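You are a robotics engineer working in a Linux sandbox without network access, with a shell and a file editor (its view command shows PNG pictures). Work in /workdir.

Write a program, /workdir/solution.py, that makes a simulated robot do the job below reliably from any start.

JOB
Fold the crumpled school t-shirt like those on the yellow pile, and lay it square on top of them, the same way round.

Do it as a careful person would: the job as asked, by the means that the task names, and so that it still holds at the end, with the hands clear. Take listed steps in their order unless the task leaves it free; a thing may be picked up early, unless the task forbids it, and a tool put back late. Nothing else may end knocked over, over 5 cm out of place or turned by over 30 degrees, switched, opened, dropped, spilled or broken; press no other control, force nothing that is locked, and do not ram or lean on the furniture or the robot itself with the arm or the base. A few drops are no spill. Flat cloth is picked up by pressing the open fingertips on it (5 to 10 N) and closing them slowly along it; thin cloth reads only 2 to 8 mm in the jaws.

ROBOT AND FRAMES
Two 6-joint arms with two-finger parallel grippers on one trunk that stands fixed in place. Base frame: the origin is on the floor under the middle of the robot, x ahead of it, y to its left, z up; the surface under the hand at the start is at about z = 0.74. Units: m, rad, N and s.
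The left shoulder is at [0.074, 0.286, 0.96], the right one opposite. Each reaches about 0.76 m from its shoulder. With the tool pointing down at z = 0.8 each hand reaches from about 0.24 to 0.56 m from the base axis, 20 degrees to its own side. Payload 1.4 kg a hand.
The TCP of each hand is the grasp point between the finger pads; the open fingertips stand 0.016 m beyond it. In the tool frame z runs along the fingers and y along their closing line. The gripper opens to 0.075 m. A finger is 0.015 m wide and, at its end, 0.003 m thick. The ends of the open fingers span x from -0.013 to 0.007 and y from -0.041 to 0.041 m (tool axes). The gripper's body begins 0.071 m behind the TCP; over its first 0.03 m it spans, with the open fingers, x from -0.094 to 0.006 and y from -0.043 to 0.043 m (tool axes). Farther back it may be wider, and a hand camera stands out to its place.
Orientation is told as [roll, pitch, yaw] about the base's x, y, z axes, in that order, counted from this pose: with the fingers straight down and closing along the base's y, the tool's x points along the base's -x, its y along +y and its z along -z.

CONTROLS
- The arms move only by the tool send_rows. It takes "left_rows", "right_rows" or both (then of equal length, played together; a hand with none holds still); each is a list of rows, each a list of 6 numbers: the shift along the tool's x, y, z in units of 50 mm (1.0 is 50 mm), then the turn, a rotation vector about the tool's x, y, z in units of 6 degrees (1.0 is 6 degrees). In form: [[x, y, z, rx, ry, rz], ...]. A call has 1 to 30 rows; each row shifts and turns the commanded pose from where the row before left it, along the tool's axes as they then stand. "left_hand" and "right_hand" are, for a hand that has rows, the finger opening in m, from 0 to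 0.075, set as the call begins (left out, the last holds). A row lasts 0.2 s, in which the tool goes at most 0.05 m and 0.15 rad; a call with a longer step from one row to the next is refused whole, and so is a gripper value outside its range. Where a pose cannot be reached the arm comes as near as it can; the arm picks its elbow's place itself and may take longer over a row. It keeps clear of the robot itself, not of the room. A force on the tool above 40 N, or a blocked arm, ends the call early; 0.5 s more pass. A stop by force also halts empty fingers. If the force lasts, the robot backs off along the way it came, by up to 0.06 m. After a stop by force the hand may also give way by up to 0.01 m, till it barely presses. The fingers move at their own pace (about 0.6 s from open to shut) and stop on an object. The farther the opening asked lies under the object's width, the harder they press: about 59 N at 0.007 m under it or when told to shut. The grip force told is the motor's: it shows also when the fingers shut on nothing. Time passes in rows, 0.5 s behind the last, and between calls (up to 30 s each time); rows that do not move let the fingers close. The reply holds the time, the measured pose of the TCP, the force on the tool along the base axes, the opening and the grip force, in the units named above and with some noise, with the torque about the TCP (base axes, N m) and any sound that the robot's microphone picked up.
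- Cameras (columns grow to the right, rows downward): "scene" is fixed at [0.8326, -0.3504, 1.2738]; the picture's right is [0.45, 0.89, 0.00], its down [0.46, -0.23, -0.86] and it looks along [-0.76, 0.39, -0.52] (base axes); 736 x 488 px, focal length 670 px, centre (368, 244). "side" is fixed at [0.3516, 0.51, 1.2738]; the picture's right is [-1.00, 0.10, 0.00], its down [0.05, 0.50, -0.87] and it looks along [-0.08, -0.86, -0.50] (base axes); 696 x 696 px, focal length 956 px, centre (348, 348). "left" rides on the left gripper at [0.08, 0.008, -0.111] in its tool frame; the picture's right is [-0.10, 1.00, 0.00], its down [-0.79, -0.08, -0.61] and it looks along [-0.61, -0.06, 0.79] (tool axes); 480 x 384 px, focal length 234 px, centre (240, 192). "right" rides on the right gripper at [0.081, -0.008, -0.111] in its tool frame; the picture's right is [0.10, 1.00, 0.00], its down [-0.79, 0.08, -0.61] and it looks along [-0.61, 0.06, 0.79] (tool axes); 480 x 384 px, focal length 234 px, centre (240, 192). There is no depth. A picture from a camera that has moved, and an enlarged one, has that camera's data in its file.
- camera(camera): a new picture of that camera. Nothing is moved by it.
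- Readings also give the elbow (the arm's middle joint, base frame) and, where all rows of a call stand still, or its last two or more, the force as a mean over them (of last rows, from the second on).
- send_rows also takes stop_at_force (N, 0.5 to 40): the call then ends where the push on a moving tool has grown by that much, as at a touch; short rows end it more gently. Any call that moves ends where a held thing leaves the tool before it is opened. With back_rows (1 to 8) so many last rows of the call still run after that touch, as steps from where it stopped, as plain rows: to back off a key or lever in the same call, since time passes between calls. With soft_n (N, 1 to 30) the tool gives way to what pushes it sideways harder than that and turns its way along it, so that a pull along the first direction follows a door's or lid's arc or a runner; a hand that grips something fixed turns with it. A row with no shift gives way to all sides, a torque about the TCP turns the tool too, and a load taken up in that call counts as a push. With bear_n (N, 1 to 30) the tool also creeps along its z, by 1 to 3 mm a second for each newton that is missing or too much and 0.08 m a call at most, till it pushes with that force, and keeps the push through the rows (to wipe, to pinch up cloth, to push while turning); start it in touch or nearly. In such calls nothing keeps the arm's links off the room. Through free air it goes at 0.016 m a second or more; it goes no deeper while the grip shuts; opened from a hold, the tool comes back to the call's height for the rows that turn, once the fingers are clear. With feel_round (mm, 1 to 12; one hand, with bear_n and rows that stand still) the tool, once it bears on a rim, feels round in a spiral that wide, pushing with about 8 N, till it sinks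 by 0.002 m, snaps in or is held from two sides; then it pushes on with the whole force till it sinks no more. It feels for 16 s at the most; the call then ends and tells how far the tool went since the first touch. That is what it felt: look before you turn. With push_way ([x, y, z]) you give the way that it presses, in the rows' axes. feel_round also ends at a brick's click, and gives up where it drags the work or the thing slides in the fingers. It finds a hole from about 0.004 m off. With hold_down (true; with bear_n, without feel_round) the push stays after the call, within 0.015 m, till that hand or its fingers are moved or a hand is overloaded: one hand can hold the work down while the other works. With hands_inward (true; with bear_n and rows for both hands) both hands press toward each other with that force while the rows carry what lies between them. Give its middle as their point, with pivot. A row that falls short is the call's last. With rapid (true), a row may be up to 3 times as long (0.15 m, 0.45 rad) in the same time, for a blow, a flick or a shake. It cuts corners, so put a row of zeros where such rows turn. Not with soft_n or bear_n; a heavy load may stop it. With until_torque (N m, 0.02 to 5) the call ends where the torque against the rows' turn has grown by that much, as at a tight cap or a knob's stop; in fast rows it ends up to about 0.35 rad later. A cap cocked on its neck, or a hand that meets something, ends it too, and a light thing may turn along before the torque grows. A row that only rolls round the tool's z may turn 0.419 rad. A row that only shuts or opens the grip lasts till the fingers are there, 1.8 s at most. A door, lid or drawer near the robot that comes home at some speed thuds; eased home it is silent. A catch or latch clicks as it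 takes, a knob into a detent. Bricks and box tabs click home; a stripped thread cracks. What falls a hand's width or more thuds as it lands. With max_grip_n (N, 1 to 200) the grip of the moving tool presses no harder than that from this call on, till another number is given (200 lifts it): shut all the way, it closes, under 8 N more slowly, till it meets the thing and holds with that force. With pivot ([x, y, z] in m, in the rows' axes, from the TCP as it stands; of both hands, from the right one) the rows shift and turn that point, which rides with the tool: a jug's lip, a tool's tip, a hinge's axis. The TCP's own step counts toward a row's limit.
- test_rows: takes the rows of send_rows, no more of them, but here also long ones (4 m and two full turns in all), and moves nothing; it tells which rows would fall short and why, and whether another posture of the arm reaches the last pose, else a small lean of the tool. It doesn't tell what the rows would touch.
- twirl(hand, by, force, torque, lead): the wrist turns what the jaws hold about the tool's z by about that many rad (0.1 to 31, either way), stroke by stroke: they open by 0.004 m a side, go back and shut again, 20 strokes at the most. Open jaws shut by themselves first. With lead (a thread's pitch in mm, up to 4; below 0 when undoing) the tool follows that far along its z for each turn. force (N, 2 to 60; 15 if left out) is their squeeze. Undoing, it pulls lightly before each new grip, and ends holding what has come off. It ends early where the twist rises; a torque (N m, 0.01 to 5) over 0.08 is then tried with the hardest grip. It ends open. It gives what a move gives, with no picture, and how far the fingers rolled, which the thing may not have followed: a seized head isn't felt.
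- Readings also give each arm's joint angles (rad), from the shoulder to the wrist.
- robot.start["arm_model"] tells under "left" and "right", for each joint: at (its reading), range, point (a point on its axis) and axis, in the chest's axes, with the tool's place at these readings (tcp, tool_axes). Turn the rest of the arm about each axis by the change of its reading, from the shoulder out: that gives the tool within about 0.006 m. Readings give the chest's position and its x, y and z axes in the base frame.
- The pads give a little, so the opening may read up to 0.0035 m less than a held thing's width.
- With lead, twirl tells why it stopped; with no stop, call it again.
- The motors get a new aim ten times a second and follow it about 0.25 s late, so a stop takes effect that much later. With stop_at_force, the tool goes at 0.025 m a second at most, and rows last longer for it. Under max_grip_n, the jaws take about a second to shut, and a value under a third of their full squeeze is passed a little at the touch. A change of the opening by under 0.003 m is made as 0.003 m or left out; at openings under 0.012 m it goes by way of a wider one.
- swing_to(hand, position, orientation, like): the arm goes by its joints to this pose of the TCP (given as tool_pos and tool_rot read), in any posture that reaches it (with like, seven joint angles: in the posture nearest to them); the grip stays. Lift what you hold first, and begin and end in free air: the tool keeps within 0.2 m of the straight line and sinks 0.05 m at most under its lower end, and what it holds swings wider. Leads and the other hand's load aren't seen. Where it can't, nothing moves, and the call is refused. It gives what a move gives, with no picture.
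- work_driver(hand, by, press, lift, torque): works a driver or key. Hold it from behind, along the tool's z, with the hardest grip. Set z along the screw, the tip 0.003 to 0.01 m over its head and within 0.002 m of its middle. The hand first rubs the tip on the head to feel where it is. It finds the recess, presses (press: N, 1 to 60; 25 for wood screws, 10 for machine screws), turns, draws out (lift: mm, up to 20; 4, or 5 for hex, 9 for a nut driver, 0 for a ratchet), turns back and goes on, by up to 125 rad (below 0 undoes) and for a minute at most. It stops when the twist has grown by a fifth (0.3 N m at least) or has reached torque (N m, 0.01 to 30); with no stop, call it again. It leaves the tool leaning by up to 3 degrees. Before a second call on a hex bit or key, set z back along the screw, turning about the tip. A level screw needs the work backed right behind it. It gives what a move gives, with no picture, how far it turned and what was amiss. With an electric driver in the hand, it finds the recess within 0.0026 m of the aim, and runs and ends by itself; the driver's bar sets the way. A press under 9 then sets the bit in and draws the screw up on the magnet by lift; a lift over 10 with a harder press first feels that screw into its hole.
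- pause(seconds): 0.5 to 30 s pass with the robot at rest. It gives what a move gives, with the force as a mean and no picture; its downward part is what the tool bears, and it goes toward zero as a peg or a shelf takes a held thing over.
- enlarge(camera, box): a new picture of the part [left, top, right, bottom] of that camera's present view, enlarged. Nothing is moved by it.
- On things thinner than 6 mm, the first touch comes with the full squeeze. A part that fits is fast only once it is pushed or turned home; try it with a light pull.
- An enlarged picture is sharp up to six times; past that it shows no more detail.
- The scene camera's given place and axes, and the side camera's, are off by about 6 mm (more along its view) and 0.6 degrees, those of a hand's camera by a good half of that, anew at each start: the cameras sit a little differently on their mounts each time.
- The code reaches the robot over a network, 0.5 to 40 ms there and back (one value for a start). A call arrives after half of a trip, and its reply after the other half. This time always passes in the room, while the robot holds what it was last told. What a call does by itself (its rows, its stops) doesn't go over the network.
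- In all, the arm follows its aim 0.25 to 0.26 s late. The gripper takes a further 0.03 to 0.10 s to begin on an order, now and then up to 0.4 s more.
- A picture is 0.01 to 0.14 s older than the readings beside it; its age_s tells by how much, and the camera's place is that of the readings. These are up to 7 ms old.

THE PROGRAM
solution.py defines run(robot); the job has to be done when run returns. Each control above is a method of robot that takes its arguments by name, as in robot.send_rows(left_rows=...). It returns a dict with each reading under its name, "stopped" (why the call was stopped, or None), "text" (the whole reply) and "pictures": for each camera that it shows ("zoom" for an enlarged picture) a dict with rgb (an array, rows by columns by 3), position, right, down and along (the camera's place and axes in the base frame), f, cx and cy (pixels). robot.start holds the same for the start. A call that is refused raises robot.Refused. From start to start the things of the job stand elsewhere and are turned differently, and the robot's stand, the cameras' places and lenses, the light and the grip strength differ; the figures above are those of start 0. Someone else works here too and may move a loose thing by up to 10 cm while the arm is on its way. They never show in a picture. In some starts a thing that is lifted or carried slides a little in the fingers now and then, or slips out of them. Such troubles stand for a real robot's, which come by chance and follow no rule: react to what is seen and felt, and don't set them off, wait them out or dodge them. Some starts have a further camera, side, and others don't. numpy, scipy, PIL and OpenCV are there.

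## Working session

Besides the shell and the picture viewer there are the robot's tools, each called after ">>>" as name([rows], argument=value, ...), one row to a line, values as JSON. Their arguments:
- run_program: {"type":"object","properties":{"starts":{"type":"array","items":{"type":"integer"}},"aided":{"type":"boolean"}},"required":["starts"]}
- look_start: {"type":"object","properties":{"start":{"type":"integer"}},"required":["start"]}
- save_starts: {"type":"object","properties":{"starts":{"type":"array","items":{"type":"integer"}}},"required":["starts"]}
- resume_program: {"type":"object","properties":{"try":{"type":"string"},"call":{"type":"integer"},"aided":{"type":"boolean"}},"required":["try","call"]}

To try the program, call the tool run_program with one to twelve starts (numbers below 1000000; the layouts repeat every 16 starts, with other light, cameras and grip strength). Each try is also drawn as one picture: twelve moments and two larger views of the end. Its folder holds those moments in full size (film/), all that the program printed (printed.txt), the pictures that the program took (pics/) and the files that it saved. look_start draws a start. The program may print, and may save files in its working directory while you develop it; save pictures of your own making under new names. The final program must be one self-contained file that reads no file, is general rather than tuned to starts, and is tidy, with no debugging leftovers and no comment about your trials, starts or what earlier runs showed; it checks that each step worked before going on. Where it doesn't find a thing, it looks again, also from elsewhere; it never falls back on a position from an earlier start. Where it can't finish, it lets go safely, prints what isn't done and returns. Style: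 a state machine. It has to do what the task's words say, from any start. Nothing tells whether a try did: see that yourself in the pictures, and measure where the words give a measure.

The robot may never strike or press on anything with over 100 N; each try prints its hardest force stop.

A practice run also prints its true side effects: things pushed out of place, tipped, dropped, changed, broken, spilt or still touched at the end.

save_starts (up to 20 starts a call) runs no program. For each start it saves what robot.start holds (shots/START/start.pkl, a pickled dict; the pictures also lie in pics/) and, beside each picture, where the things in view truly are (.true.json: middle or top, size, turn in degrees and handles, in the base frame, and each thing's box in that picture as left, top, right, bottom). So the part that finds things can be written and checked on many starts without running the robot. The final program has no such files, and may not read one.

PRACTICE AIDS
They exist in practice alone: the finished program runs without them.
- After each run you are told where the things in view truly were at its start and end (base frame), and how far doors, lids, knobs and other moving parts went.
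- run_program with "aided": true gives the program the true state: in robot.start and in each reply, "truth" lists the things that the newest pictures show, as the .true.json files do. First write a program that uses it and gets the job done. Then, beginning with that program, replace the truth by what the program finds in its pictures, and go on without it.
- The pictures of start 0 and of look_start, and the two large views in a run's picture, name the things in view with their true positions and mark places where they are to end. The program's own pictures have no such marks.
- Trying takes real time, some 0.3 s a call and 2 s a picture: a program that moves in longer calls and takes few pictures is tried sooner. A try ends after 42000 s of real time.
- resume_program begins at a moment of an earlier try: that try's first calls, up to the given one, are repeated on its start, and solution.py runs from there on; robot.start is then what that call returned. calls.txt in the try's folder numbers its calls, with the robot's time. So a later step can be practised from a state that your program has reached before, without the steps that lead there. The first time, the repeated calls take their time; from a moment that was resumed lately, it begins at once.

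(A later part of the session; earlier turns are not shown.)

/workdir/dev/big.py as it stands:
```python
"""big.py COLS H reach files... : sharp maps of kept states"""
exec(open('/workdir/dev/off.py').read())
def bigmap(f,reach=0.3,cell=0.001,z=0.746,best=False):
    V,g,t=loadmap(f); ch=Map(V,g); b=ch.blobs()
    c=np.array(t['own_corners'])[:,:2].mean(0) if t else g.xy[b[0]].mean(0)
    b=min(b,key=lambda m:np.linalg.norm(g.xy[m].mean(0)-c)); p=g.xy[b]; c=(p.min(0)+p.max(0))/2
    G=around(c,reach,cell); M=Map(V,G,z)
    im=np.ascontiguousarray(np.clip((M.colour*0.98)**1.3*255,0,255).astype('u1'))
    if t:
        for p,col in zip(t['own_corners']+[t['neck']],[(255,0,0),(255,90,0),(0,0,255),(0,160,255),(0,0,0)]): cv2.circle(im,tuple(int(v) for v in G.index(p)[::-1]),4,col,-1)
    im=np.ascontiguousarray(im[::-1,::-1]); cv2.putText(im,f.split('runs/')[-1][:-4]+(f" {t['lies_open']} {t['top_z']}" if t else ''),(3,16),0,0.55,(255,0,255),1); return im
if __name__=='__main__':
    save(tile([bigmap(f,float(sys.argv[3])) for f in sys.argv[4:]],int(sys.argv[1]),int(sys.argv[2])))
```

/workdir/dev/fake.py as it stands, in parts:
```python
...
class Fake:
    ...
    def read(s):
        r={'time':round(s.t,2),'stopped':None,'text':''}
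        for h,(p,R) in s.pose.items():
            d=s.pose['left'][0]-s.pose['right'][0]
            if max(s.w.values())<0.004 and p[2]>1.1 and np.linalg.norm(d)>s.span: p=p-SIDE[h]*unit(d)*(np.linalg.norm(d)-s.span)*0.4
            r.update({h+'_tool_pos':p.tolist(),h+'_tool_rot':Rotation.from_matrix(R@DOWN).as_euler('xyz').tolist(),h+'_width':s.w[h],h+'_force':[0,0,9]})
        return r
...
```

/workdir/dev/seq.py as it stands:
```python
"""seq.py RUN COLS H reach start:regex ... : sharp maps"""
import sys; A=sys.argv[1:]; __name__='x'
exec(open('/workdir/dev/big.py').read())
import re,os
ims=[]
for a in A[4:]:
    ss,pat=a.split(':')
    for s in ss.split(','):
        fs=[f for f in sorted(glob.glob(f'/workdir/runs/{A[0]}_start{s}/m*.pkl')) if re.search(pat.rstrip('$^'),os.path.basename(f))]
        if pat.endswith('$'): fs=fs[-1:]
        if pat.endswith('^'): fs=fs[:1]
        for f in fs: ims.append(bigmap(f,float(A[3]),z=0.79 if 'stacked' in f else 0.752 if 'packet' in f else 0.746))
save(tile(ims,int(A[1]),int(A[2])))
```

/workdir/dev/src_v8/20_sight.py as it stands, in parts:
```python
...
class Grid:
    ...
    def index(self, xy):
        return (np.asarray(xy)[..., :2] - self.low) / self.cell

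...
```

View /tmp/v.png

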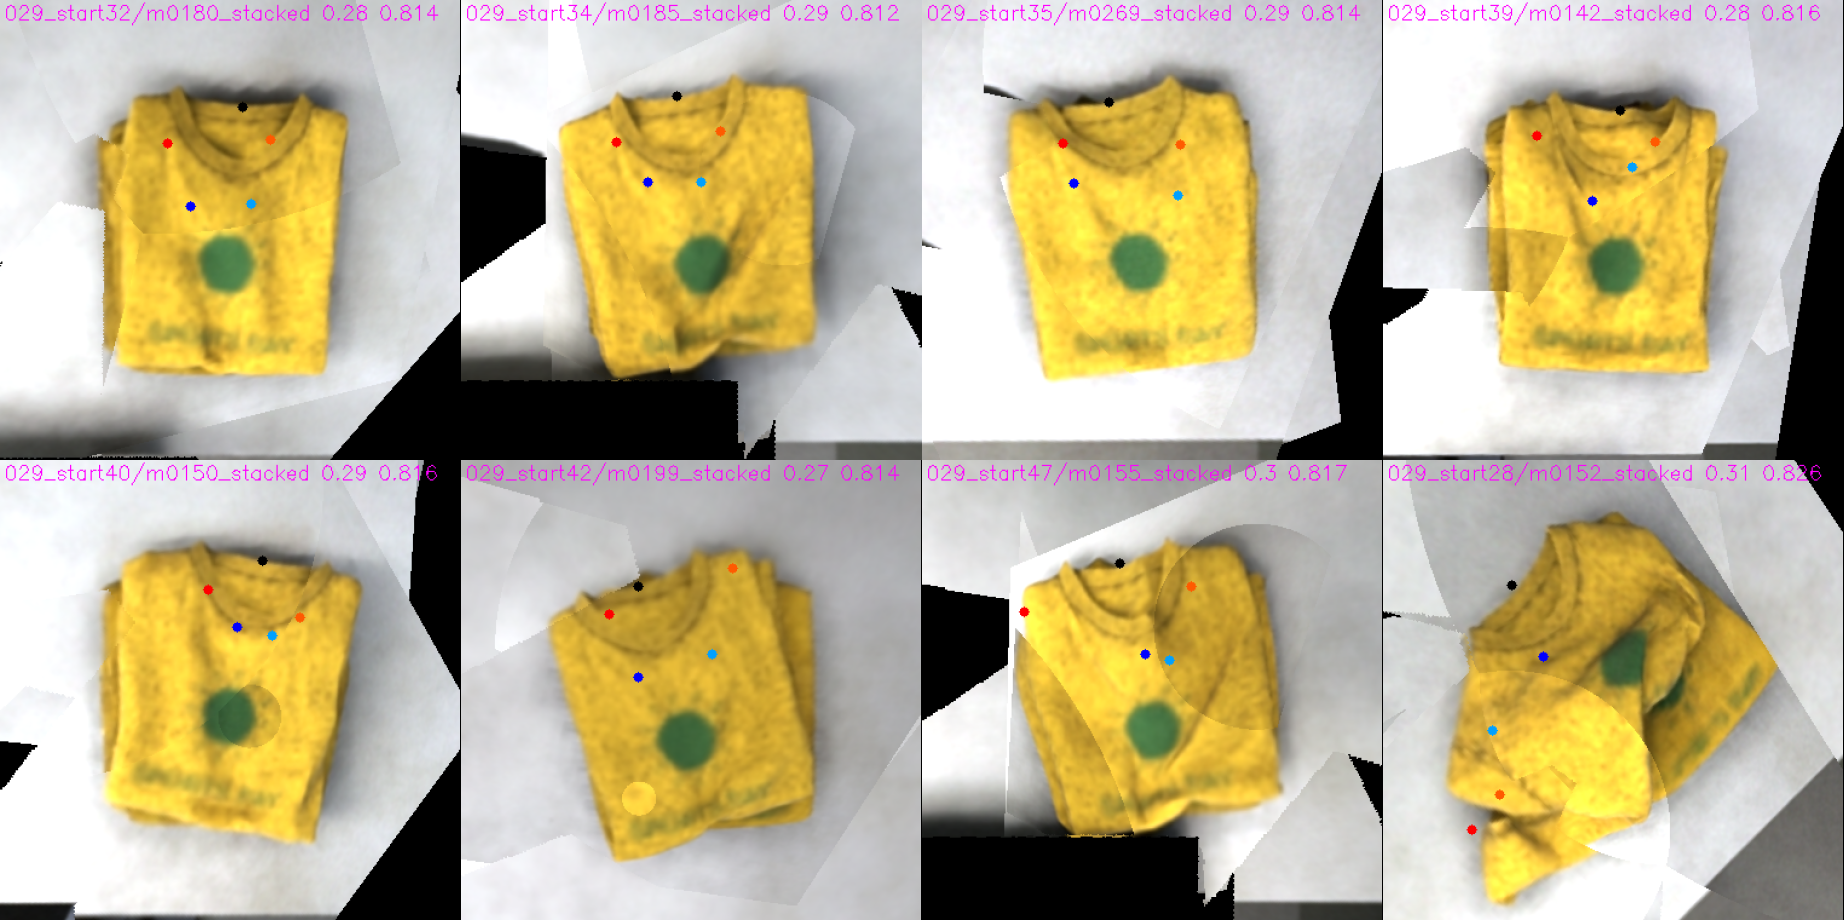

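```bash
cd /workdir; for r in 029_start35 029_start42 029_start40; do echo "== $r"; awk '/STATE square_up/,/END/' runs/$r/log.txt | grep -vE "STATE|rapid|truth" | sed -E 's/dt[0-9.]+ real[0-9]+//; s/\[\x27.*//' | head -14 | cut -c1-190; done; for s in 35 37 38; do echo == $s; grep -E "\] (first \[|  grasps|half|lay |second|tuck|packet \[|stock 0)" runs/029_start$s/log.txt | sed 's/np.float64//g; s/array//g' | cut -c1-230; done
```

```text
== 029_start35
[269 505s 9210] on pile [ 0.274 -0.705  0.796] pile [ 0.299 -0.715] 0.0 shift [ 0.001 -0.013] -0.105 0.025
[269 505s 9210] shove right 0.01 4 4 [-0.873  0.045 -0.053] [-1.058  0.069 -0.122] hold [0.05  0.005] [ 0.351 -0.721  0.78 ] -0.19 [ 0.002 -0.021]
   271 510.3s  r n3 tip[ 0.344 -0.692  0.79 ] lag[-1. -1.  6.] F[3.2, -4.5, 9.9] w0.0751 [] 
   272 511.3s  r n2 tip[ 0.344 -0.692  0.791] lag[-1. -1.  7.] F[0.5, -0.1, 6.5] w0.0751 
   273 512.2s  r n2 tip[ 0.347 -0.709  0.792] lag[-4. 11.  5.] F[1.8, 0.2, 5.6] w0.0748 
   274 513.4s  r n3 tip[ 0.351 -0.719  0.89 ] lag[ 0.  2. -0.] F[4.1, -6.7, 0.6] w0.0751 [] 
[280 521s 9347] on pile [ 0.276 -0.708  0.795] pile [ 0.299 -0.717] 0.0 shift [ 0.003 -0.013] -0.105 0.025
[280 521s 9348] shove right 0.01 4 4 [-0.698  0.053 -0.045] [-0.883  0.089 -0.108] hold [0.05 0.01] [ 0.352 -0.718  0.78 ] -0.19 [ 0.004 -0.021]
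   282 525.9s  r n3 tip[ 0.343 -0.69   0.79 ] lag[-1. -2.  6.] F[1.7, -2.2, 11.6] w0.0751 [] 
   283 526.9s  r n2 tip[ 0.343 -0.69   0.791] lag[-1. -2.  7.] F[2.2, -2.6, 7.6] w0.0751 
   284 527.9s  r n2 tip[ 0.347 -0.704  0.793] lag[-5. 13.  4.] F[-2.9, 7.2, 6.4] w0.0748 
   285 529.1s  r n3 tip[ 0.352 -0.717  0.888] lag[-0.  1. -2.] F[-2.3, 4.1, -2.4] w0.0751 [] 
[291 536s 9490] on pile [ 0.276 -0.709  0.796] pile [ 0.299 -0.715] 0.0 shift [ 0.003 -0.009] -0.087 0.019
[291 536s 9491] shove right 0.0 4 4 [-0.873  0.045 -0.053] [-1.04   0.035 -0.06 ] hold [0.05 0.02] [ 0.354 -0.705  0.78 ] -0.17 [ 0.006 -0.016]
== 029_start42
[199 376s 8132] on pile [ 0.369 -0.696  0.801] pile [ 0.402 -0.713] 0.0 shift [ 0.005 -0.018] -0.245 0.045
[199 376s 8133] shove right 0.08 4 4 [-0.524  0.242 -0.14 ] [-0.849  0.231 -0.262] hold [0.05 0.02] [ 0.457 -0.704  0.784] -0.33 [ 0.007 -0.025]
   201 380.3s  r n3 tip[ 0.437 -0.667  0.793] lag[ 1. -2.  5.] F[2.7, -3.5, 9.2] w0.0746 [] 
   202 381.2s  r n2 tip[ 0.436 -0.667  0.794] lag[ 0. -2.  6.] F[2.4, -0.9, 6.3] w0.0748 
   203 382.3s  r n3 tip[ 0.451 -0.695  0.795] lag[-6.  9.  5.] F[-5.8, 7.8, 3.0] w0.0748 
   204 383.6s  r n3 tip[ 0.454 -0.704  0.895] lag[-3.  0.  2.] F[-3.1, 3.6, -1.9] w0.0748 [] 
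[210 391s 8306] on pile [ 0.377 -0.702  0.8  ] pile [ 0.402 -0.716] 0.0 shift [ 0.001 -0.015] -0.158 0.033
[210 391s 8307] shove right 0.09 4 4 [-0.698  0.267 -0.224] [-0.936  0.249 -0.337] hold [0.05  0.005] [ 0.454 -0.722  0.784] -0.24 [ 0.002 -0.023]
   212 395.1s  r n3 tip[ 0.445 -0.69   0.793] lag[-2. -2.  5.] F[1.4, -0.2, 10.2] w0.0748 [] 
   213 396.0s  r n2 tip[ 0.445 -0.689  0.794] lag[-2. -2.  6.] F[1.7, -1.4, 7.9] w0.0748 
   214 397.3s  r n3 tip[ 0.45  -0.711  0.795] lag[-4. 10.  5.] F[-6.6, 9.0, 5.8] w0.0746 
   215 398.4s  r n3 tip[ 0.45  -0.721  0.895] lag[-4.  1.  1.] F[-3.3, 4.4, -1.8] w0.0748 [] 
[221 405s 8418] on pile [ 0.379 -0.712  0.801] pile [ 0.402 -0.716] 0.0 shift [ 0.    -0.007] -0.14 0.022
[221 405s 8419] shove right 0.09 4 4 [-0.698  0.321 -0.269] [-0.918  0.254 -0.333] hold [0.05  0.002] [ 0.454 -0.723  0.784] -0.22 [ 0.    -0.014]
== 029_start40
[150 270s 6478] on pile [ 0.387 -0.332  0.796] pile [ 0.404 -0.318] 0.0 shift [-0.002  0.013] 0.21 0.036
[150 270s 6478] shove right 0.0 4 4 [-0.175  0.     0.   ] [0.115 0.    0.   ] hold [0.05 0.01] [ 0.453 -0.294  0.783] 0.29 [-0.002  0.021]
   152 273.5s  r n3 tip[ 0.453 -0.329  0.789] lag[-2.  1.  2.] F[-0.6, -0.2, 5.7] w0.0749 [] 
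   153 274.4s  r n2 tip[ 0.453 -0.329  0.788] lag[-2.  0.  1.] F[-0.7, 0.0, 5.9] w0.0749 
   154 275.6s  r n3 tip[ 0.453 -0.303  0.788] lag[-0. -8.  3.] F[3.9, -3.5, 8.4] w0.0745 
   155 276.8s  r n3 tip[ 0.45  -0.296  0.893] lag[-3. -1. -0.] F[0.7, -0.7, -1.5] w0.0749 [] 
[161 284s 6648] on pile [ 0.39  -0.322  0.796] pile [ 0.402 -0.319] 0.0 shift [-0.005  0.003] 0.07 0.013
[164 286s 6659] END None None
== 35
[36 38s 159] stock 0.218 0.253 [ 0.139 -0.463] [0.643 0.766] False
[70 107s 2015] stock 0.748 0.854 [ 0.317 -0.28 ] [ 0.996 -0.087] False
[75 115s 2135] lay site [ 0.225 -0.22 ] [1. 0.] 0.68
[82 132s 2473] stock 0.927 0.858 [ 0.214 -0.224] [1. 0.] False
[82 132s 2473] lay [ 0.214 -0.223] [1.    0.015] [0.005 0.004] [ 4.  5.  5.  4.  2. -2. -2. -4. -5. -2.  2.  3.  4.  5.  4.  5.  4.  6. -3. -3. -0.  1.  3.  2.  4. -6. -3.  1.  3.  2.  2.  0.  1.  2.  2. -5.]
[97 164s 3063] stock 0.765 0.873 [ 0.573 -0.208] [-1.  0.] False
[102 174s 3279] lay site [ 0.645 -0.175] [-0.985 -0.174] 0.72
[112 193s 3709] stock 0.905 0.814 [ 0.671 -0.178] [-0.985 -0.174] [ 0.28  -0.002]
[112 193s 3709] lay [ 0.674 -0.177] [-0.986 -0.165] [0.004 0.006] [ 2.  4. -3. -6. -8. -9. -9. -9.  6.  2.  1.  6.  2. -0. -2. -2.  0.  3. -6. -5. -3. -4. -5. -5. -4. -3. -6. -3. -2.  3.  6.  3.  4.  1.  4.  3.]
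[112 193s 3714] first [((17.0), -1, ([ 0.585, -0.145]), 140), ((17.2), -1, ([ 0.615, -0.13 ]), 150)]
[112 193s 3714]   grasps [('right', ([ 0.635, -0.095]), ([0.428, 0.476, 0.217])), ('left', ([ 0.29 , -0.153]), ([ 0.69 , -0.471, -0.389]))]
[123 222s 4352] half 0.888 1 [ 0.592 -0.142] [-0.766  0.643] [ 0.285 -0.008]
[123 222s 4352] stock 0.811 0.754 [ 0.568 -0.166] [-0.766  0.643] [ 0.282 -0.041]
[123 222s 4352] lay [ 0.548 -0.182] [-0.672  0.74 ] [0.016 0.023] [35. 13. 15. 23. 28. 30. 29.  3. 19. 12. 15.  6.  5.  5.  5. -4.  3. 21. 15. 13. 13. 13. 13. 11. 11. 13.  7.  9.  5.  2. -4. -4. -1.  7. 27. 32.]
[136 249s 5119] stock 0.721 0.831 [ 0.583 -0.149] [-0.966 -0.259] [ 0.31  -0.039]
[140 258s 5344] lay site [ 0.645 -0.175] [-0.985 -0.174] 0.72
[150 275s 5733] stock 0.834 0.813 [ 0.672 -0.167] [-0.985 -0.174] [ 0.298 -0.039]
[150 275s 5733] lay [ 0.675 -0.165] [-0.98  -0.199] [0.016 0.01 ] [17. -6. -4. -5. -3. -1. -3.  1.  3. 10. 15. 20. 14. 13. 15. 10. 10. 16.  2. -2. -4. -5. -5. -5. -4.  6.  5.  5.  6.  8. 10. 11. 11. 13. 15. 18.]
[182 342s 7194] stock 0.735 0.822 [ 0.287 -0.285] [1. 0.] False
[187 351s 7286] lay site [ 0.225 -0.235] [1. 0.] 0.67
[194 366s 7567] stock 0.914 0.831 [ 0.209 -0.244] [0.996 0.087] [ 0.288 -0.01 ]
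[194 366s 7567] lay [ 0.212 -0.239] [0.999 0.052] [0.004 0.003] [-1. -0. -0. -1. -1. -2.  2.  4. -5. -4. -3.  1.  1.  1. -2.  4.  3.  2. -5. -1. -2.  0. -1. -3. -5.  1. -1. -2. -2. -2. -1. -1. -1.  0.  1.  2.]
[194 366s 7572] first [((32.4), 1, ([ 0.585, -0.19 ]), 150), ((30.8), 1, ([ 0.555, -0.205]), 140), ((14.1), 1, ([ 0.57, -0.01]), -130), ((15.4), 1, ([0.33 , 0.155]), -60)]
[194 366s 7572]   grasps [('left', ([ 0.233, -0.151]), ([ 0.314, -0.332, -0.108])), ('right', ([ 0.582, -0.132]), ([0.314, 0.498, 0.162]))]
[208 399s 7967] half 0.942 -1 [ 0.609 -0.032] [-0.707 -0.707] [0.283 0.003]
[208 399s 7967] second [ 0.607 -0.031] [-0.68  -0.733] [0.094 0.074] [-0.076 -0.096] 0.018
[208 399s 7968] tuck 1.62 [('left', ([0.534, 0.002]), ([-2.58 ,  0.222,  0.139])), ('right', ([ 0.282, -0.241]), ([0.823, 0.   , 0.   ]))]
[220 418s 8222] packet [ 0.471 -0.177] [-0.699 -0.715] [0.42  0.176 0.996 0.01 ] [0.079 0.001] 0.7603120083366277
[237 448s 8502] packet [ 0.552 -0.096] [-0.729 -0.685] [0.222 0.193 0.999 0.013] [-0.02   0.002] 0.7605675343268404
[246 467s 8801] packet [ 0.539 -0.565] [1.    0.016] [0.222 0.187 1.    0.011] [-0.019  0.003] 0.7583743928317253
[255 483s 8905] packet [ 0.549 -0.704] [0.992 0.125] [0.224 0.188 0.999 0.012] [-0.02   0.002] 0.758786678061213
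== 37
[36 41s 164] stock 0.225 0.262 [ 0.232 -0.51 ] [0.643 0.766] False
[70 108s 1773] stock 0.683 0.718 [ 0.719 -0.394] [-0.707  0.707] False
[112 165s 2436] stock 0.738 0.844 [ 0.304 -0.185] [0.985 0.174] False
[117 174s 2564] lay site [ 0.36 -0.28] [0.5   0.866] 0.39
[127 192s 2860] stock 0.919 0.812 [ 0.345 -0.291] [0.5   0.866] [0.287 0.015]
[127 192s 2861] lay [ 0.35 -0.29] [0.466 0.885] [0.003 0.003] [-3. -3. -2. -3. -0.  1.  1.  2. -4. -4. -0. -2. -1.  2.  3.  4.  2. -2. -1. -1. -2. -2. -2. -2. -3. -4. -5. -2.  3.  3.  2.  1. -1. -2. -5. -7.]
[127 192s 2867] first [((8.1), 1, ([ 0.51 , -0.205]), 120), ((8.8), 1, ([ 0.54 , -0.205]), 130), ((22.7), -1, ([ 0.66, -0.07]), 150), ((23.2), -1, ([ 0.615, -0.115]), 140)]
[127 192s 2867]   grasps [('right', ([ 0.285, -0.227]), ([1.086, 0.   , 0.   ])), ('left', ([0.449, 0.082]), ([-2.056,  0.   ,  0.   ]))]
[139 224s 3552] half 0.946 -1 [ 0.509 -0.215] [-0.5    0.866] [0.288 0.005]
[139 224s 3552] second [ 0.505 -0.213] [-0.511  0.86 ] [0.078 0.079] [-0.091 -0.09 ] 0.008
[139 224s 3552] tuck 0.21 [('right', ([ 0.571, -0.145]), ([-1.035,  0.045, -0.075])), ('left', ([0.392, 0.156]), ([-1.035,  0.   ,  0.   ]))]
[151 246s 4121] packet [ 0.404 -0.035] [-0.488  0.873] [0.422 0.165 0.975 0.023] [0.078 0.01 ] 0.7631102838913983
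[151 246s 4122] half 0.626 1 [0.273 0.128] [ 0.574 -0.819] [0.131 0.011]
[151 246s 4122] stock 0.482 0.504 [ 0.565 -0.164] [-0.766  0.643] [ 0.282 -0.013]
[183 314s 6295] stock 0.661 0.683 [ 0.738 -0.055] [-0.819 -0.574] False
[201 337s 6373] stock 0.663 0.682 [ 0.74  -0.053] [-0.819 -0.574] False
[219 365s 6820] stock 0.708 0.808 [ 0.306 -0.164] [ 0.996 -0.087] False
[223 373s 6904] lay site [ 0.36  -0.295] [0.5   0.866] 0.38
[233 390s 7172] stock 0.921 0.809 [ 0.362 -0.304] [0.5   0.866] [ 0.278 -0.002]
[233 390s 7172] lay [ 0.358 -0.306] [0.498 0.867] [0.006 0.006] [-7. -6. -6. -7. -4. -5. -3. -1.  2.  2.  2. -2.  1.  2. -2. -5. -6. -7. -6. -4. -5. -3. -3. -2. -3. -1. -3.  0.  3.  2. -0. -2. -4. -6. -6. -9.]
[233 390s 7175] first [((8.2), 1, ([ 0.51 , -0.205]), 120), ((8.9), 1, ([ 0.54 , -0.205]), 130)]
[233 390s 7175]   grasps [('right', ([ 0.295, -0.241]), ([1.049, 0.   , 0.   ])), ('left', ([0.47 , 0.062]), ([-2.093,  0.   ,  0.   ]))]
[246 419s 7560] half 0.948 -1 [ 0.51  -0.213] [-0.5    0.866] [0.286 0.001]
[246 419s 7560] second [ 0.509 -0.21 ] [-0.504  0.864] [0.089 0.091] [-0.084 -0.083] 0.008
[246 419s 7560] tuck 0.19 [('right', ([ 0.569, -0.145]), ([-1.042,  0.   ,  0.   ])), ('left', ([0.391, 0.156]), ([-1.042,  0.   ,  0.   ]))]
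[257 439s 7831] packet [ 0.406 -0.038] [-0.514  0.858] [0.424 0.163 0.982 0.013] [ 0.078 -0.009] 0.7640228094104936
[275 468s 8210] packet [ 0.477 -0.128] [-0.518  0.856] [0.216 0.183 0.982 0.013] [-0.022 -0.004] 0.7670262922507126
[284 488s 8399] packet [ 0.658 -0.627] [1.    0.007] [0.216 0.196 0.974 0.01 ] [-0.024 -0.011] 0.7622027843322366
[295 504s 8560] packet [ 0.656 -0.661] [1.    0.027] [0.217 0.195 0.976 0.013] [-0.023 -0.012] 0.7542428048055458
[324 541s 8753] packet [ 0.652 -0.659] [1.    0.014] [0.209 0.186 0.969 0.01 ] [-0.026 -0.007] 0.7678909496081683
== 38
[30 30s 135] stock 0.222 0.258 [ 0.204 -0.359] [0.643 0.766] False
[65 96s 2146] stock 0.546 0.604 [ 0.768 -0.244] [-0.766  0.643] False
[78 125s 2828] stock 0.752 0.86 [ 0.349 -0.177] [0.966 0.259] False
[82 134s 2913] lay site [0.27 0.05] [ 0.94  -0.342] 0.31
[92 153s 3332] stock 0.924 0.819 [0.259 0.044] [ 0.94  -0.342] False
[92 153s 3333] lay [0.262 0.043] [ 0.942 -0.334] [0.005 0.006] [17.  8.  1. -6. -6. -6. -5. -4.  2.  3.  4. -3. -3.  3.  4.  1. -2. -3. -1.  2.  2.  1.  1. -3. -2. -6. -4. -2.  0. -2. -2. -2. -2. -2.  3.  9.]
[108 185s 4332] stock 0.741 0.845 [0.583 0.058] [-0.996 -0.087] False
[113 197s 4541] lay site [0.63  0.155] [-0.866 -0.5  ] 0.14
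[120 212s 5013] stock 0.909 0.805 [0.65  0.164] [-0.866 -0.5  ] [ 0.284 -0.002]
[120 212s 5013] lay [0.647 0.163] [-0.868 -0.496] [0.006 0.004] [-4. -3. -2. -1. -2. -3. -4. -3. -9. -7. -4. -3. -2. -1. -1.  2. -1. -2. -8. -7. -7. -5. -4. -3.  2.  7. -1. -2. -3. -2. -2. -3. -2. -2.  0. -3.]
[120 212s 5020] first [((23.5), 1, ([0.285, 0.08 ]), -20), ((17.3), 1, ([0.615, 0.11 ]), -140), ((9.4), -1, ([0.45 , 0.185]), -110), ((9.5), -1, ([0.51, 0.2 ]), -120)]
[120 212s 5020]   grasps [('left', ([0.583, 0.225]), ([0.519, 0.303, 0.173])), ('right', ([0.279, 0.052]), ([0.519, 0.   , 0.   ]))]
[134 248s 5970] half 0.907 1 [0.444 0.174] [-0.342 -0.94 ] [ 0.278 -0.001]
[134 248s 5970] stock 0.764 0.742 [0.492 0.143] [-0.423 -0.906] [ 0.27  -0.033]
[168 321s 7555] stock 0.533 0.598 [0.717 0.078] [-0.574 -0.819] False
[175 333s 7766] lay site [0.27 0.05] [ 0.94  -0.342] 0.3
[185 352s 8022] stock 0.824 0.843 [0.23  0.085] [ 0.866 -0.5  ] [ 0.275 -0.001]
[189 365s 8226] lay site [0.27 0.05] [ 0.94  -0.342] 0.29
[196 380s 8460] stock 0.771 0.796 [0.435 0.251] [-0.087 -0.996] [ 0.274 -0.013]
[212 411s 9025] stock 0.777 0.888 [ 0.357 -0.098] [0.996 0.087] False
[217 424s 9218] lay site [0.27 0.05] [ 0.94  -0.342] 0.29
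[227 442s 9474] stock 0.912 0.818 [0.268 0.059] [ 0.94  -0.342] False
[227 442s 9474] lay [0.267 0.061] [ 0.931 -0.364] [0.004 0.005] [ 1. -4. -4. -3. -3. -2.  0.  3. -4. -4. -5. -0.  2.  3. -1. -0.  3.  9. -5. -5. -6. -8. -7. -5. -3. -4. -3. -2. -0.  2.  2.  2.  0.  2. -0. -2.]
[240 466s 9947] stock 0.688 0.784 [ 0.416 -0.194] [-0.174  0.985] False
```

```bash
cd /workdir; ls runs/029_start3[578]/m*.pkl | sed 's/.*start//' | tr '\n' ' '; python dev/seq.py 029 5 380 0.33 '35,37,38:m0[01].*(stock|first|packet)'
```

```text
35/m0033_survey.pkl 35/m0036_stock.pkl 35/m0044_trail.pkl 35/m0053_trail.pkl 35/m0070_stock.pkl 35/m0082_stock.pkl 35/m0097_stock.pkl 35/m0112_stock.pkl 35/m0123_stock.pkl 35/m0136_stock.pkl 35/m0150_stock.pkl 35/m0159_trail.pkl 35/m0167_trail.pkl 35/m0182_stock.pkl 35/m0194_stock.pkl 35/m0208_first.pkl 35/m0220_packet.pkl 35/m0237_packet.pkl 35/m0246_packet.pkl 35/m0255_packet.pkl 35/m0269_stacked.pkl 35/m0280_stacked.pkl 35/m0291_stacked.pkl 35/m0302_stacked.pkl 35/m0313_stacked.pkl 37/m0033_survey.pkl 37/m0036_stock.pkl 37/m0044_trail.pkl 37/m0054_trail.pkl 37/m0070_stock.pkl 37/m0112_stock.pkl 37/m0127_stock.pkl 37/m0139_first.pkl 37/m0151_packet.pkl 37/m0151_stock.pkl 37/m0158_trail.pkl 37/m0166_trail.pkl 37/m0183_stock.pkl 37/m0201_stock.pkl 37/m0219_stock.pkl 37/m0233_stock.pkl 37/m0246_first.pkl 37/m0257_packet.pkl 37/m0275_packet.pkl 37/m0284_packet.pkl 37/m0295_packet.pkl 37/m0324_packet.pkl 38/m0027_survey.pkl 38/m0030_stock.pkl 38/m0040_trail.pkl 38/m0051_trail.pkl 38/m0065_stock.pkl 38/m0078_stock.pkl 38/m0092_stock.pkl 38/m0108_stock.pkl 38/m0120_stock.pkl 38/m0134_stock.pkl 38/m0144_trail.pkl 38/m0154_trail.pkl 38/m0168_stock.pkl 38/m0185_stock.pkl 38/m0196_stock.pkl 38/m0212_stock.pkl 38/m0227_stock.pkl 38/m0240_stock.pkl 
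```

View /tmp/v.png

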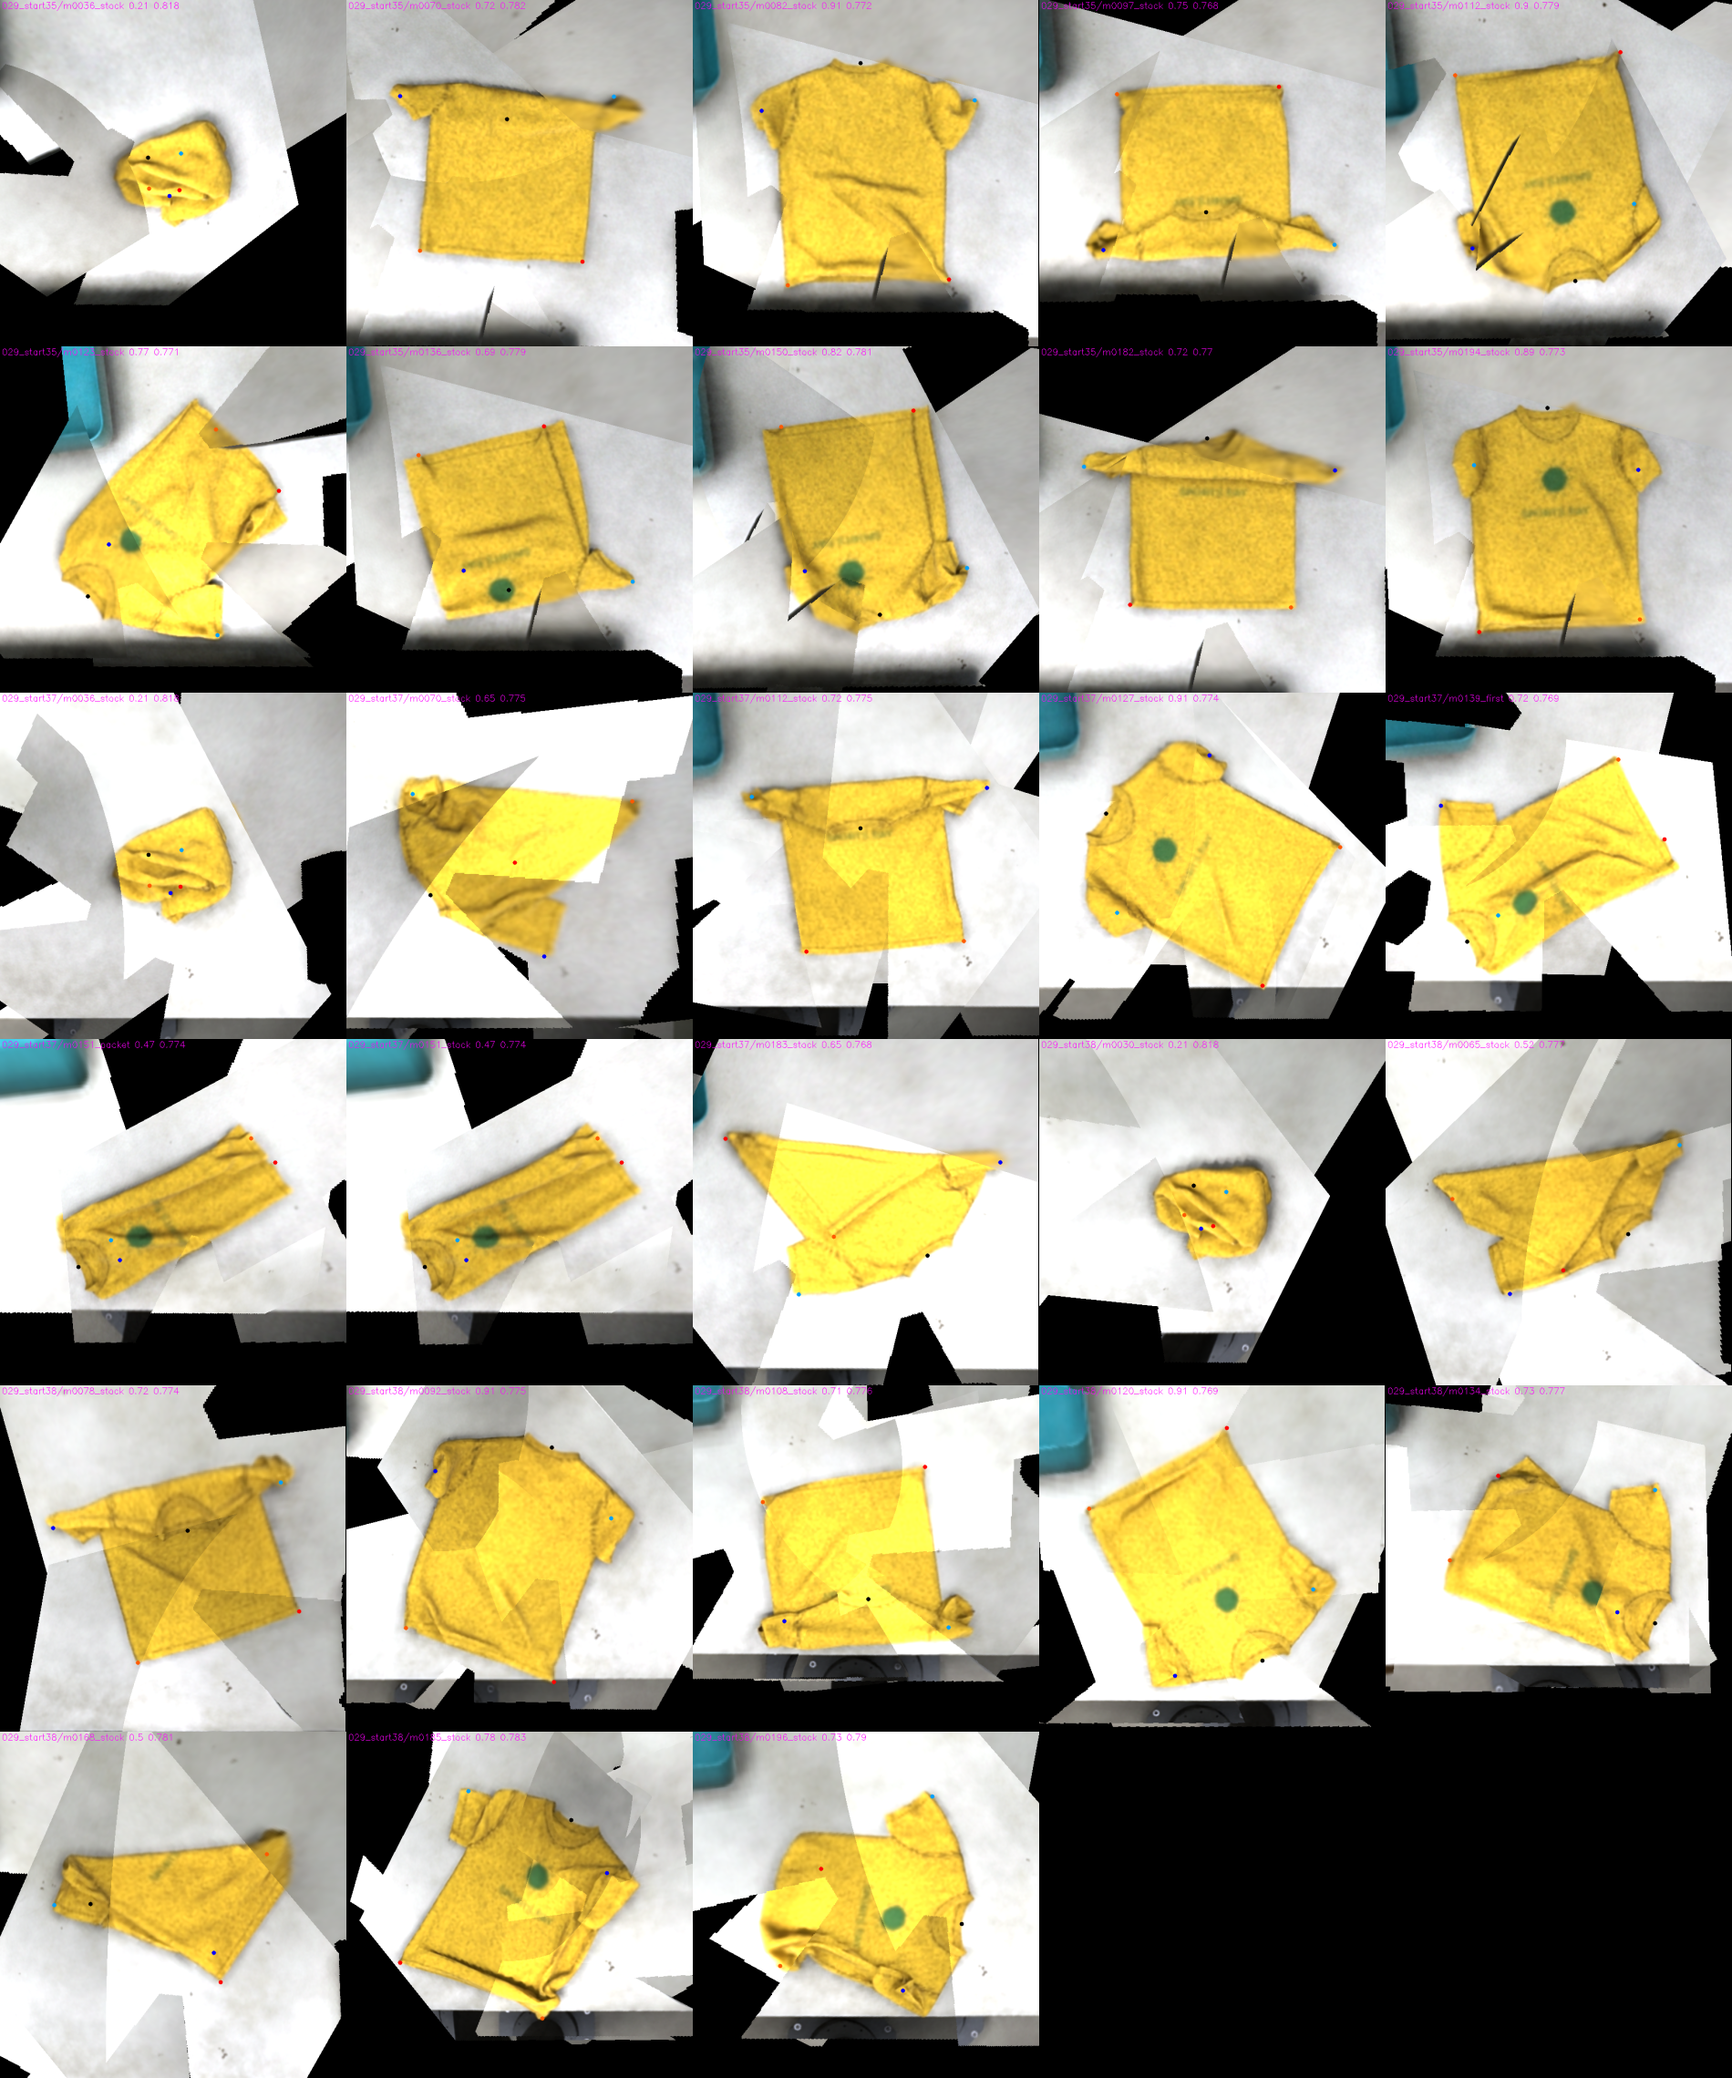

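```bash
cd /workdir; python - <<'E'
import re,glob,numpy as np
for f in sorted(glob.glob('runs/02[6-9]_start*/log.txt')):
    L=open(f).read().split('\n')
    for i,l in enumerate(L):
        if 'STATE first_side' in l:
            seg=[]
            for x in L[i+1:]:
                if 'STATE' in x and 'take_stock' not in x and 'second_side' not in x: break
                seg.append(x)
                if '] second' in x: break
            g=[x for x in seg if '  grasps' in x]
            if not g: continue
            gs=re.findall(r"\('(\w+)', array\(\[(.*?)\]\), array\(\[(.*?)\]\)",g[0])
            w=[x for x in seg if 'max_grip_n' in x]
            if not w or not gs: continue
            k=seg.index(w[-1])
            def ws(x): return dict((m[0],(m[1],m[2],m[3])) for m in re.findall(r'([lr]) n\d+ tip\[(.*?)\] lag.*?F\[(.*?)\] w([\d.]+)',x))
            W=ws(w[0]); B=ws(seg[seg.index(w[0])-1]); N=ws(seg[k+1]) if k+1<len(seg) else {}
            half=[x.split('half')[1].split()[0] for x in seg if '] half' in x]; sec=[re.findall(r'\[(.*?)\]',x)[3] for x in seg if '] second' in x]
            print(f[5:-8].replace('_start','/'),len(w),*[f"{h[0]} lean{np.hypot(*np.array(r.split(','),float)[1:]):.2f} z{W[h[0]][0].split()[2]} F{B[h[0]][1].split(',')[2]:5s}{W[h[0]][1].split(',')[2]:5s} w{W[h[0]][2]:6s} {N.get(h[0],'   ')[2]:6s}|" for h,p,r in gs if h[0] in W and h[0] in B],half,sec)
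E
```

```text
026/0 1 r lean0.17 z0.745 F 6.3  6.7  w0.0027 0.0027| l lean0.44 z0.746 F 5.5  5.3  w0.003  0.003 | ['0.935'] ['0.08  0.102']
026/1 1 l lean0.17 z0.745 F 8.6  6.5  w0.003  0.003 | r lean0.52 z0.747 F 6.3  5.1  w0.0037 0.0037| [] []
026/10 1 l lean0.26 z0.745 F 6.4  5.6  w0.0022 0.0022| r lean0.70 z0.75 F 4.6  4.0  w0.0031 0.0031| ['0.925'] ['0.125 0.053']
026/11 1 r lean0.26 z0.745 F 6.2  5.4  w0.0031 0.0031| l lean0.44 z0.746 F 6.6  4.1  w0.0039 0.0036| ['0.956'] ['0.087 0.096']
026/15 1 r lean0.17 z0.747 F 5.9  7.1  w0.003  0.003 | l lean0.35 z0.745 F 5.4  5.5  w0.0032 0.003 | ['0.95'] ['0.09  0.094']
026/2 1 r lean0.52 z0.747 F 5.8  3.5  w0.0029 0.0027| l lean0.09 z0.743 F 7.9  5.4  w0.0034 0.0032| ['0.95'] ['0.095 0.09 ']
026/6 1 r lean0.44 z0.747 F 4.8  4.4  w0.0036 0.0036| l lean0.35 z0.745 F 5.1  5.1  w0.0029 0.0025| ['0.949'] ['0.094 0.081']
026/7 1 r lean0.26 z0.745 F 6.5  4.4  w0.0038 0.0035| l lean0.35 z0.744 F 3.3  2.9  w0.0034 0.0032| ['0.96'] ['0.094 0.082']
026/8 1 r lean0.26 z0.746 F 6.8  7.1  w0.0017 0.0017| l lean0.44 z0.745 F 4.2  4.7  w0.0031 0.0027| ['0.917'] ['0.085 0.072']
026/9 1 l lean0.09 z0.744 F 6.0  5.6  w0.0038 0.0034| r lean0.61 z0.748 F 6.4  3.6  w0.0034 0.0034| ['0.916'] ['0.085 0.116']
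028/16 1 r lean0.52 z0.747 F 5.9  5.9  w0.0029 0.0027| l lean0.00 z0.744 F 7.6  8.4  w0.003  0.003 | ['0.957'] ['0.093 0.085']
028/17 1 r lean0.26 z0.744 F 1.6  3.0  w0.0036 0.0036| l lean0.00 z0.745 F 5.6  5.8  w0.0043 0.0043| ['0.94'] ['0.099 0.086']
028/19 1 r lean0.52 z0.746 F 5.5  4.0  w0.0029 0.0029| l lean0.52 z0.749 F 5.1  4.4  w0.0026 0.0024| ['0.937'] ['0.075 0.088']
028/21 1 l lean0.44 z0.747 F 6.7  7.1  w0.0031 0.0029| r lean0.17 z0.741 F 4.7  5.1  w0.0031 0.0031| ['0.948'] ['0.085 0.081']
028/22 1 r lean0.44 z0.746 F 5.5  4.3  w0.0037 0.0035| l lean0.00 z0.743 F 6.1  6.7  w0.004  0.0037| ['0.959'] ['0.089 0.089']
028/23 1 l lean0.09 z0.743 F 3.6  4.7  w0.0037 0.0037| r lean0.70 z0.75 F 3.4  2.5  w0.0033 0.0033| ['0.943'] ['0.095 0.074']
028/24 1 r lean0.17 z0.745 F 8.4  7.8  w0.0034 0.0031| l lean0.61 z0.747 F 6.4  3.7  w0.0031 0.0031| ['0.935'] ['0.076 0.089']
028/25 1 r lean0.17 z0.745 F 5.4  4.9  w0.0038 0.0038| l lean0.70 z0.748 F 6.4  4.9  w0.0042 0.0042| ['0.902'] ['0.104 0.054']
029/28 1 l lean0.09 z0.743 F 7.7  6.5  w0.0029 0.0029| r lean0.35 z0.744 F 4.6  5.5  w0.0025 0.0025| ['0.943'] ['0.105 0.095']
029/32 1 l lean0.09 z0.743 F 4.0  3.6  w0.003  0.0028| r lean0.00 z0.743 F 7.5  7.0  w0.0028 0.0028| ['0.949'] ['0.096 0.086']
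029/34 1 l lean0.00 z0.74 F 6.6  7.6  w0.0025 0.0025| r lean0.00 z0.743 F 7.7  7.8  w0.0034 0.0034| ['0.946'] ['0.09  0.094']
029/35 1 r lean0.52 z0.746 F 5.3  5.0  w0.0019 0.0019| l lean0.61 z0.749 F 4.4  4.9  w0.0024 0.0022| ['0.888'] []
029/35 1 l lean0.35 z0.749 F 6.4  5.2  w0.0032 0.003 | r lean0.52 z0.746 F 4.7  3.6  w0.0032 0.003 | ['0.942'] ['0.094 0.074']
029/37 1 r lean0.00 z0.739 F 8.9  8.1  w0.0032 0.0029| l lean0.00 z0.742 F 7.5  7.2  w0.0034 0.0034| ['0.946'] ['0.078 0.079']
029/37 1 r lean0.00 z0.74 F 7.9  9.2  w0.0032 0.0029| l lean0.00 z0.742 F 7.8  8.6  w0.0031 0.0029| ['0.948'] ['0.089 0.091']
029/38 1 l lean0.35 z0.745 F 7.0  7.4  w0.0037 0.0033| r lean0.00 z0.744 F 7.3  7.6  w0.0042 0.004 | ['0.907'] []
029/39 1 r lean0.44 z0.746 F 6.8  5.3  w0.004  0.004 | l lean0.09 z0.741 F 7.2  5.7  w0.0036 0.0036| ['0.949'] ['0.093 0.086']
029/40 1 r lean0.26 z0.746 F 5.9  5.1  w0.003  0.003 | l lean0.35 z0.744 F 7.0  7.5  w0.0034 0.003 | ['0.954'] ['0.087 0.102']
029/42 1 r lean0.17 z0.742 F 7.8  6.4  w0.0037 0.0035| l lean0.00 z0.744 F 9.3  7.2  w0.0037 0.0035| ['0.948'] ['0.076 0.086']
029/47 1 l lean0.17 z0.745 F 7.0  5.0  w0.0032 0.003 | r lean0.44 z0.746 F 7.0  5.9  w0.003  0.0028| ['0.954'] ['0.078 0.099']
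```

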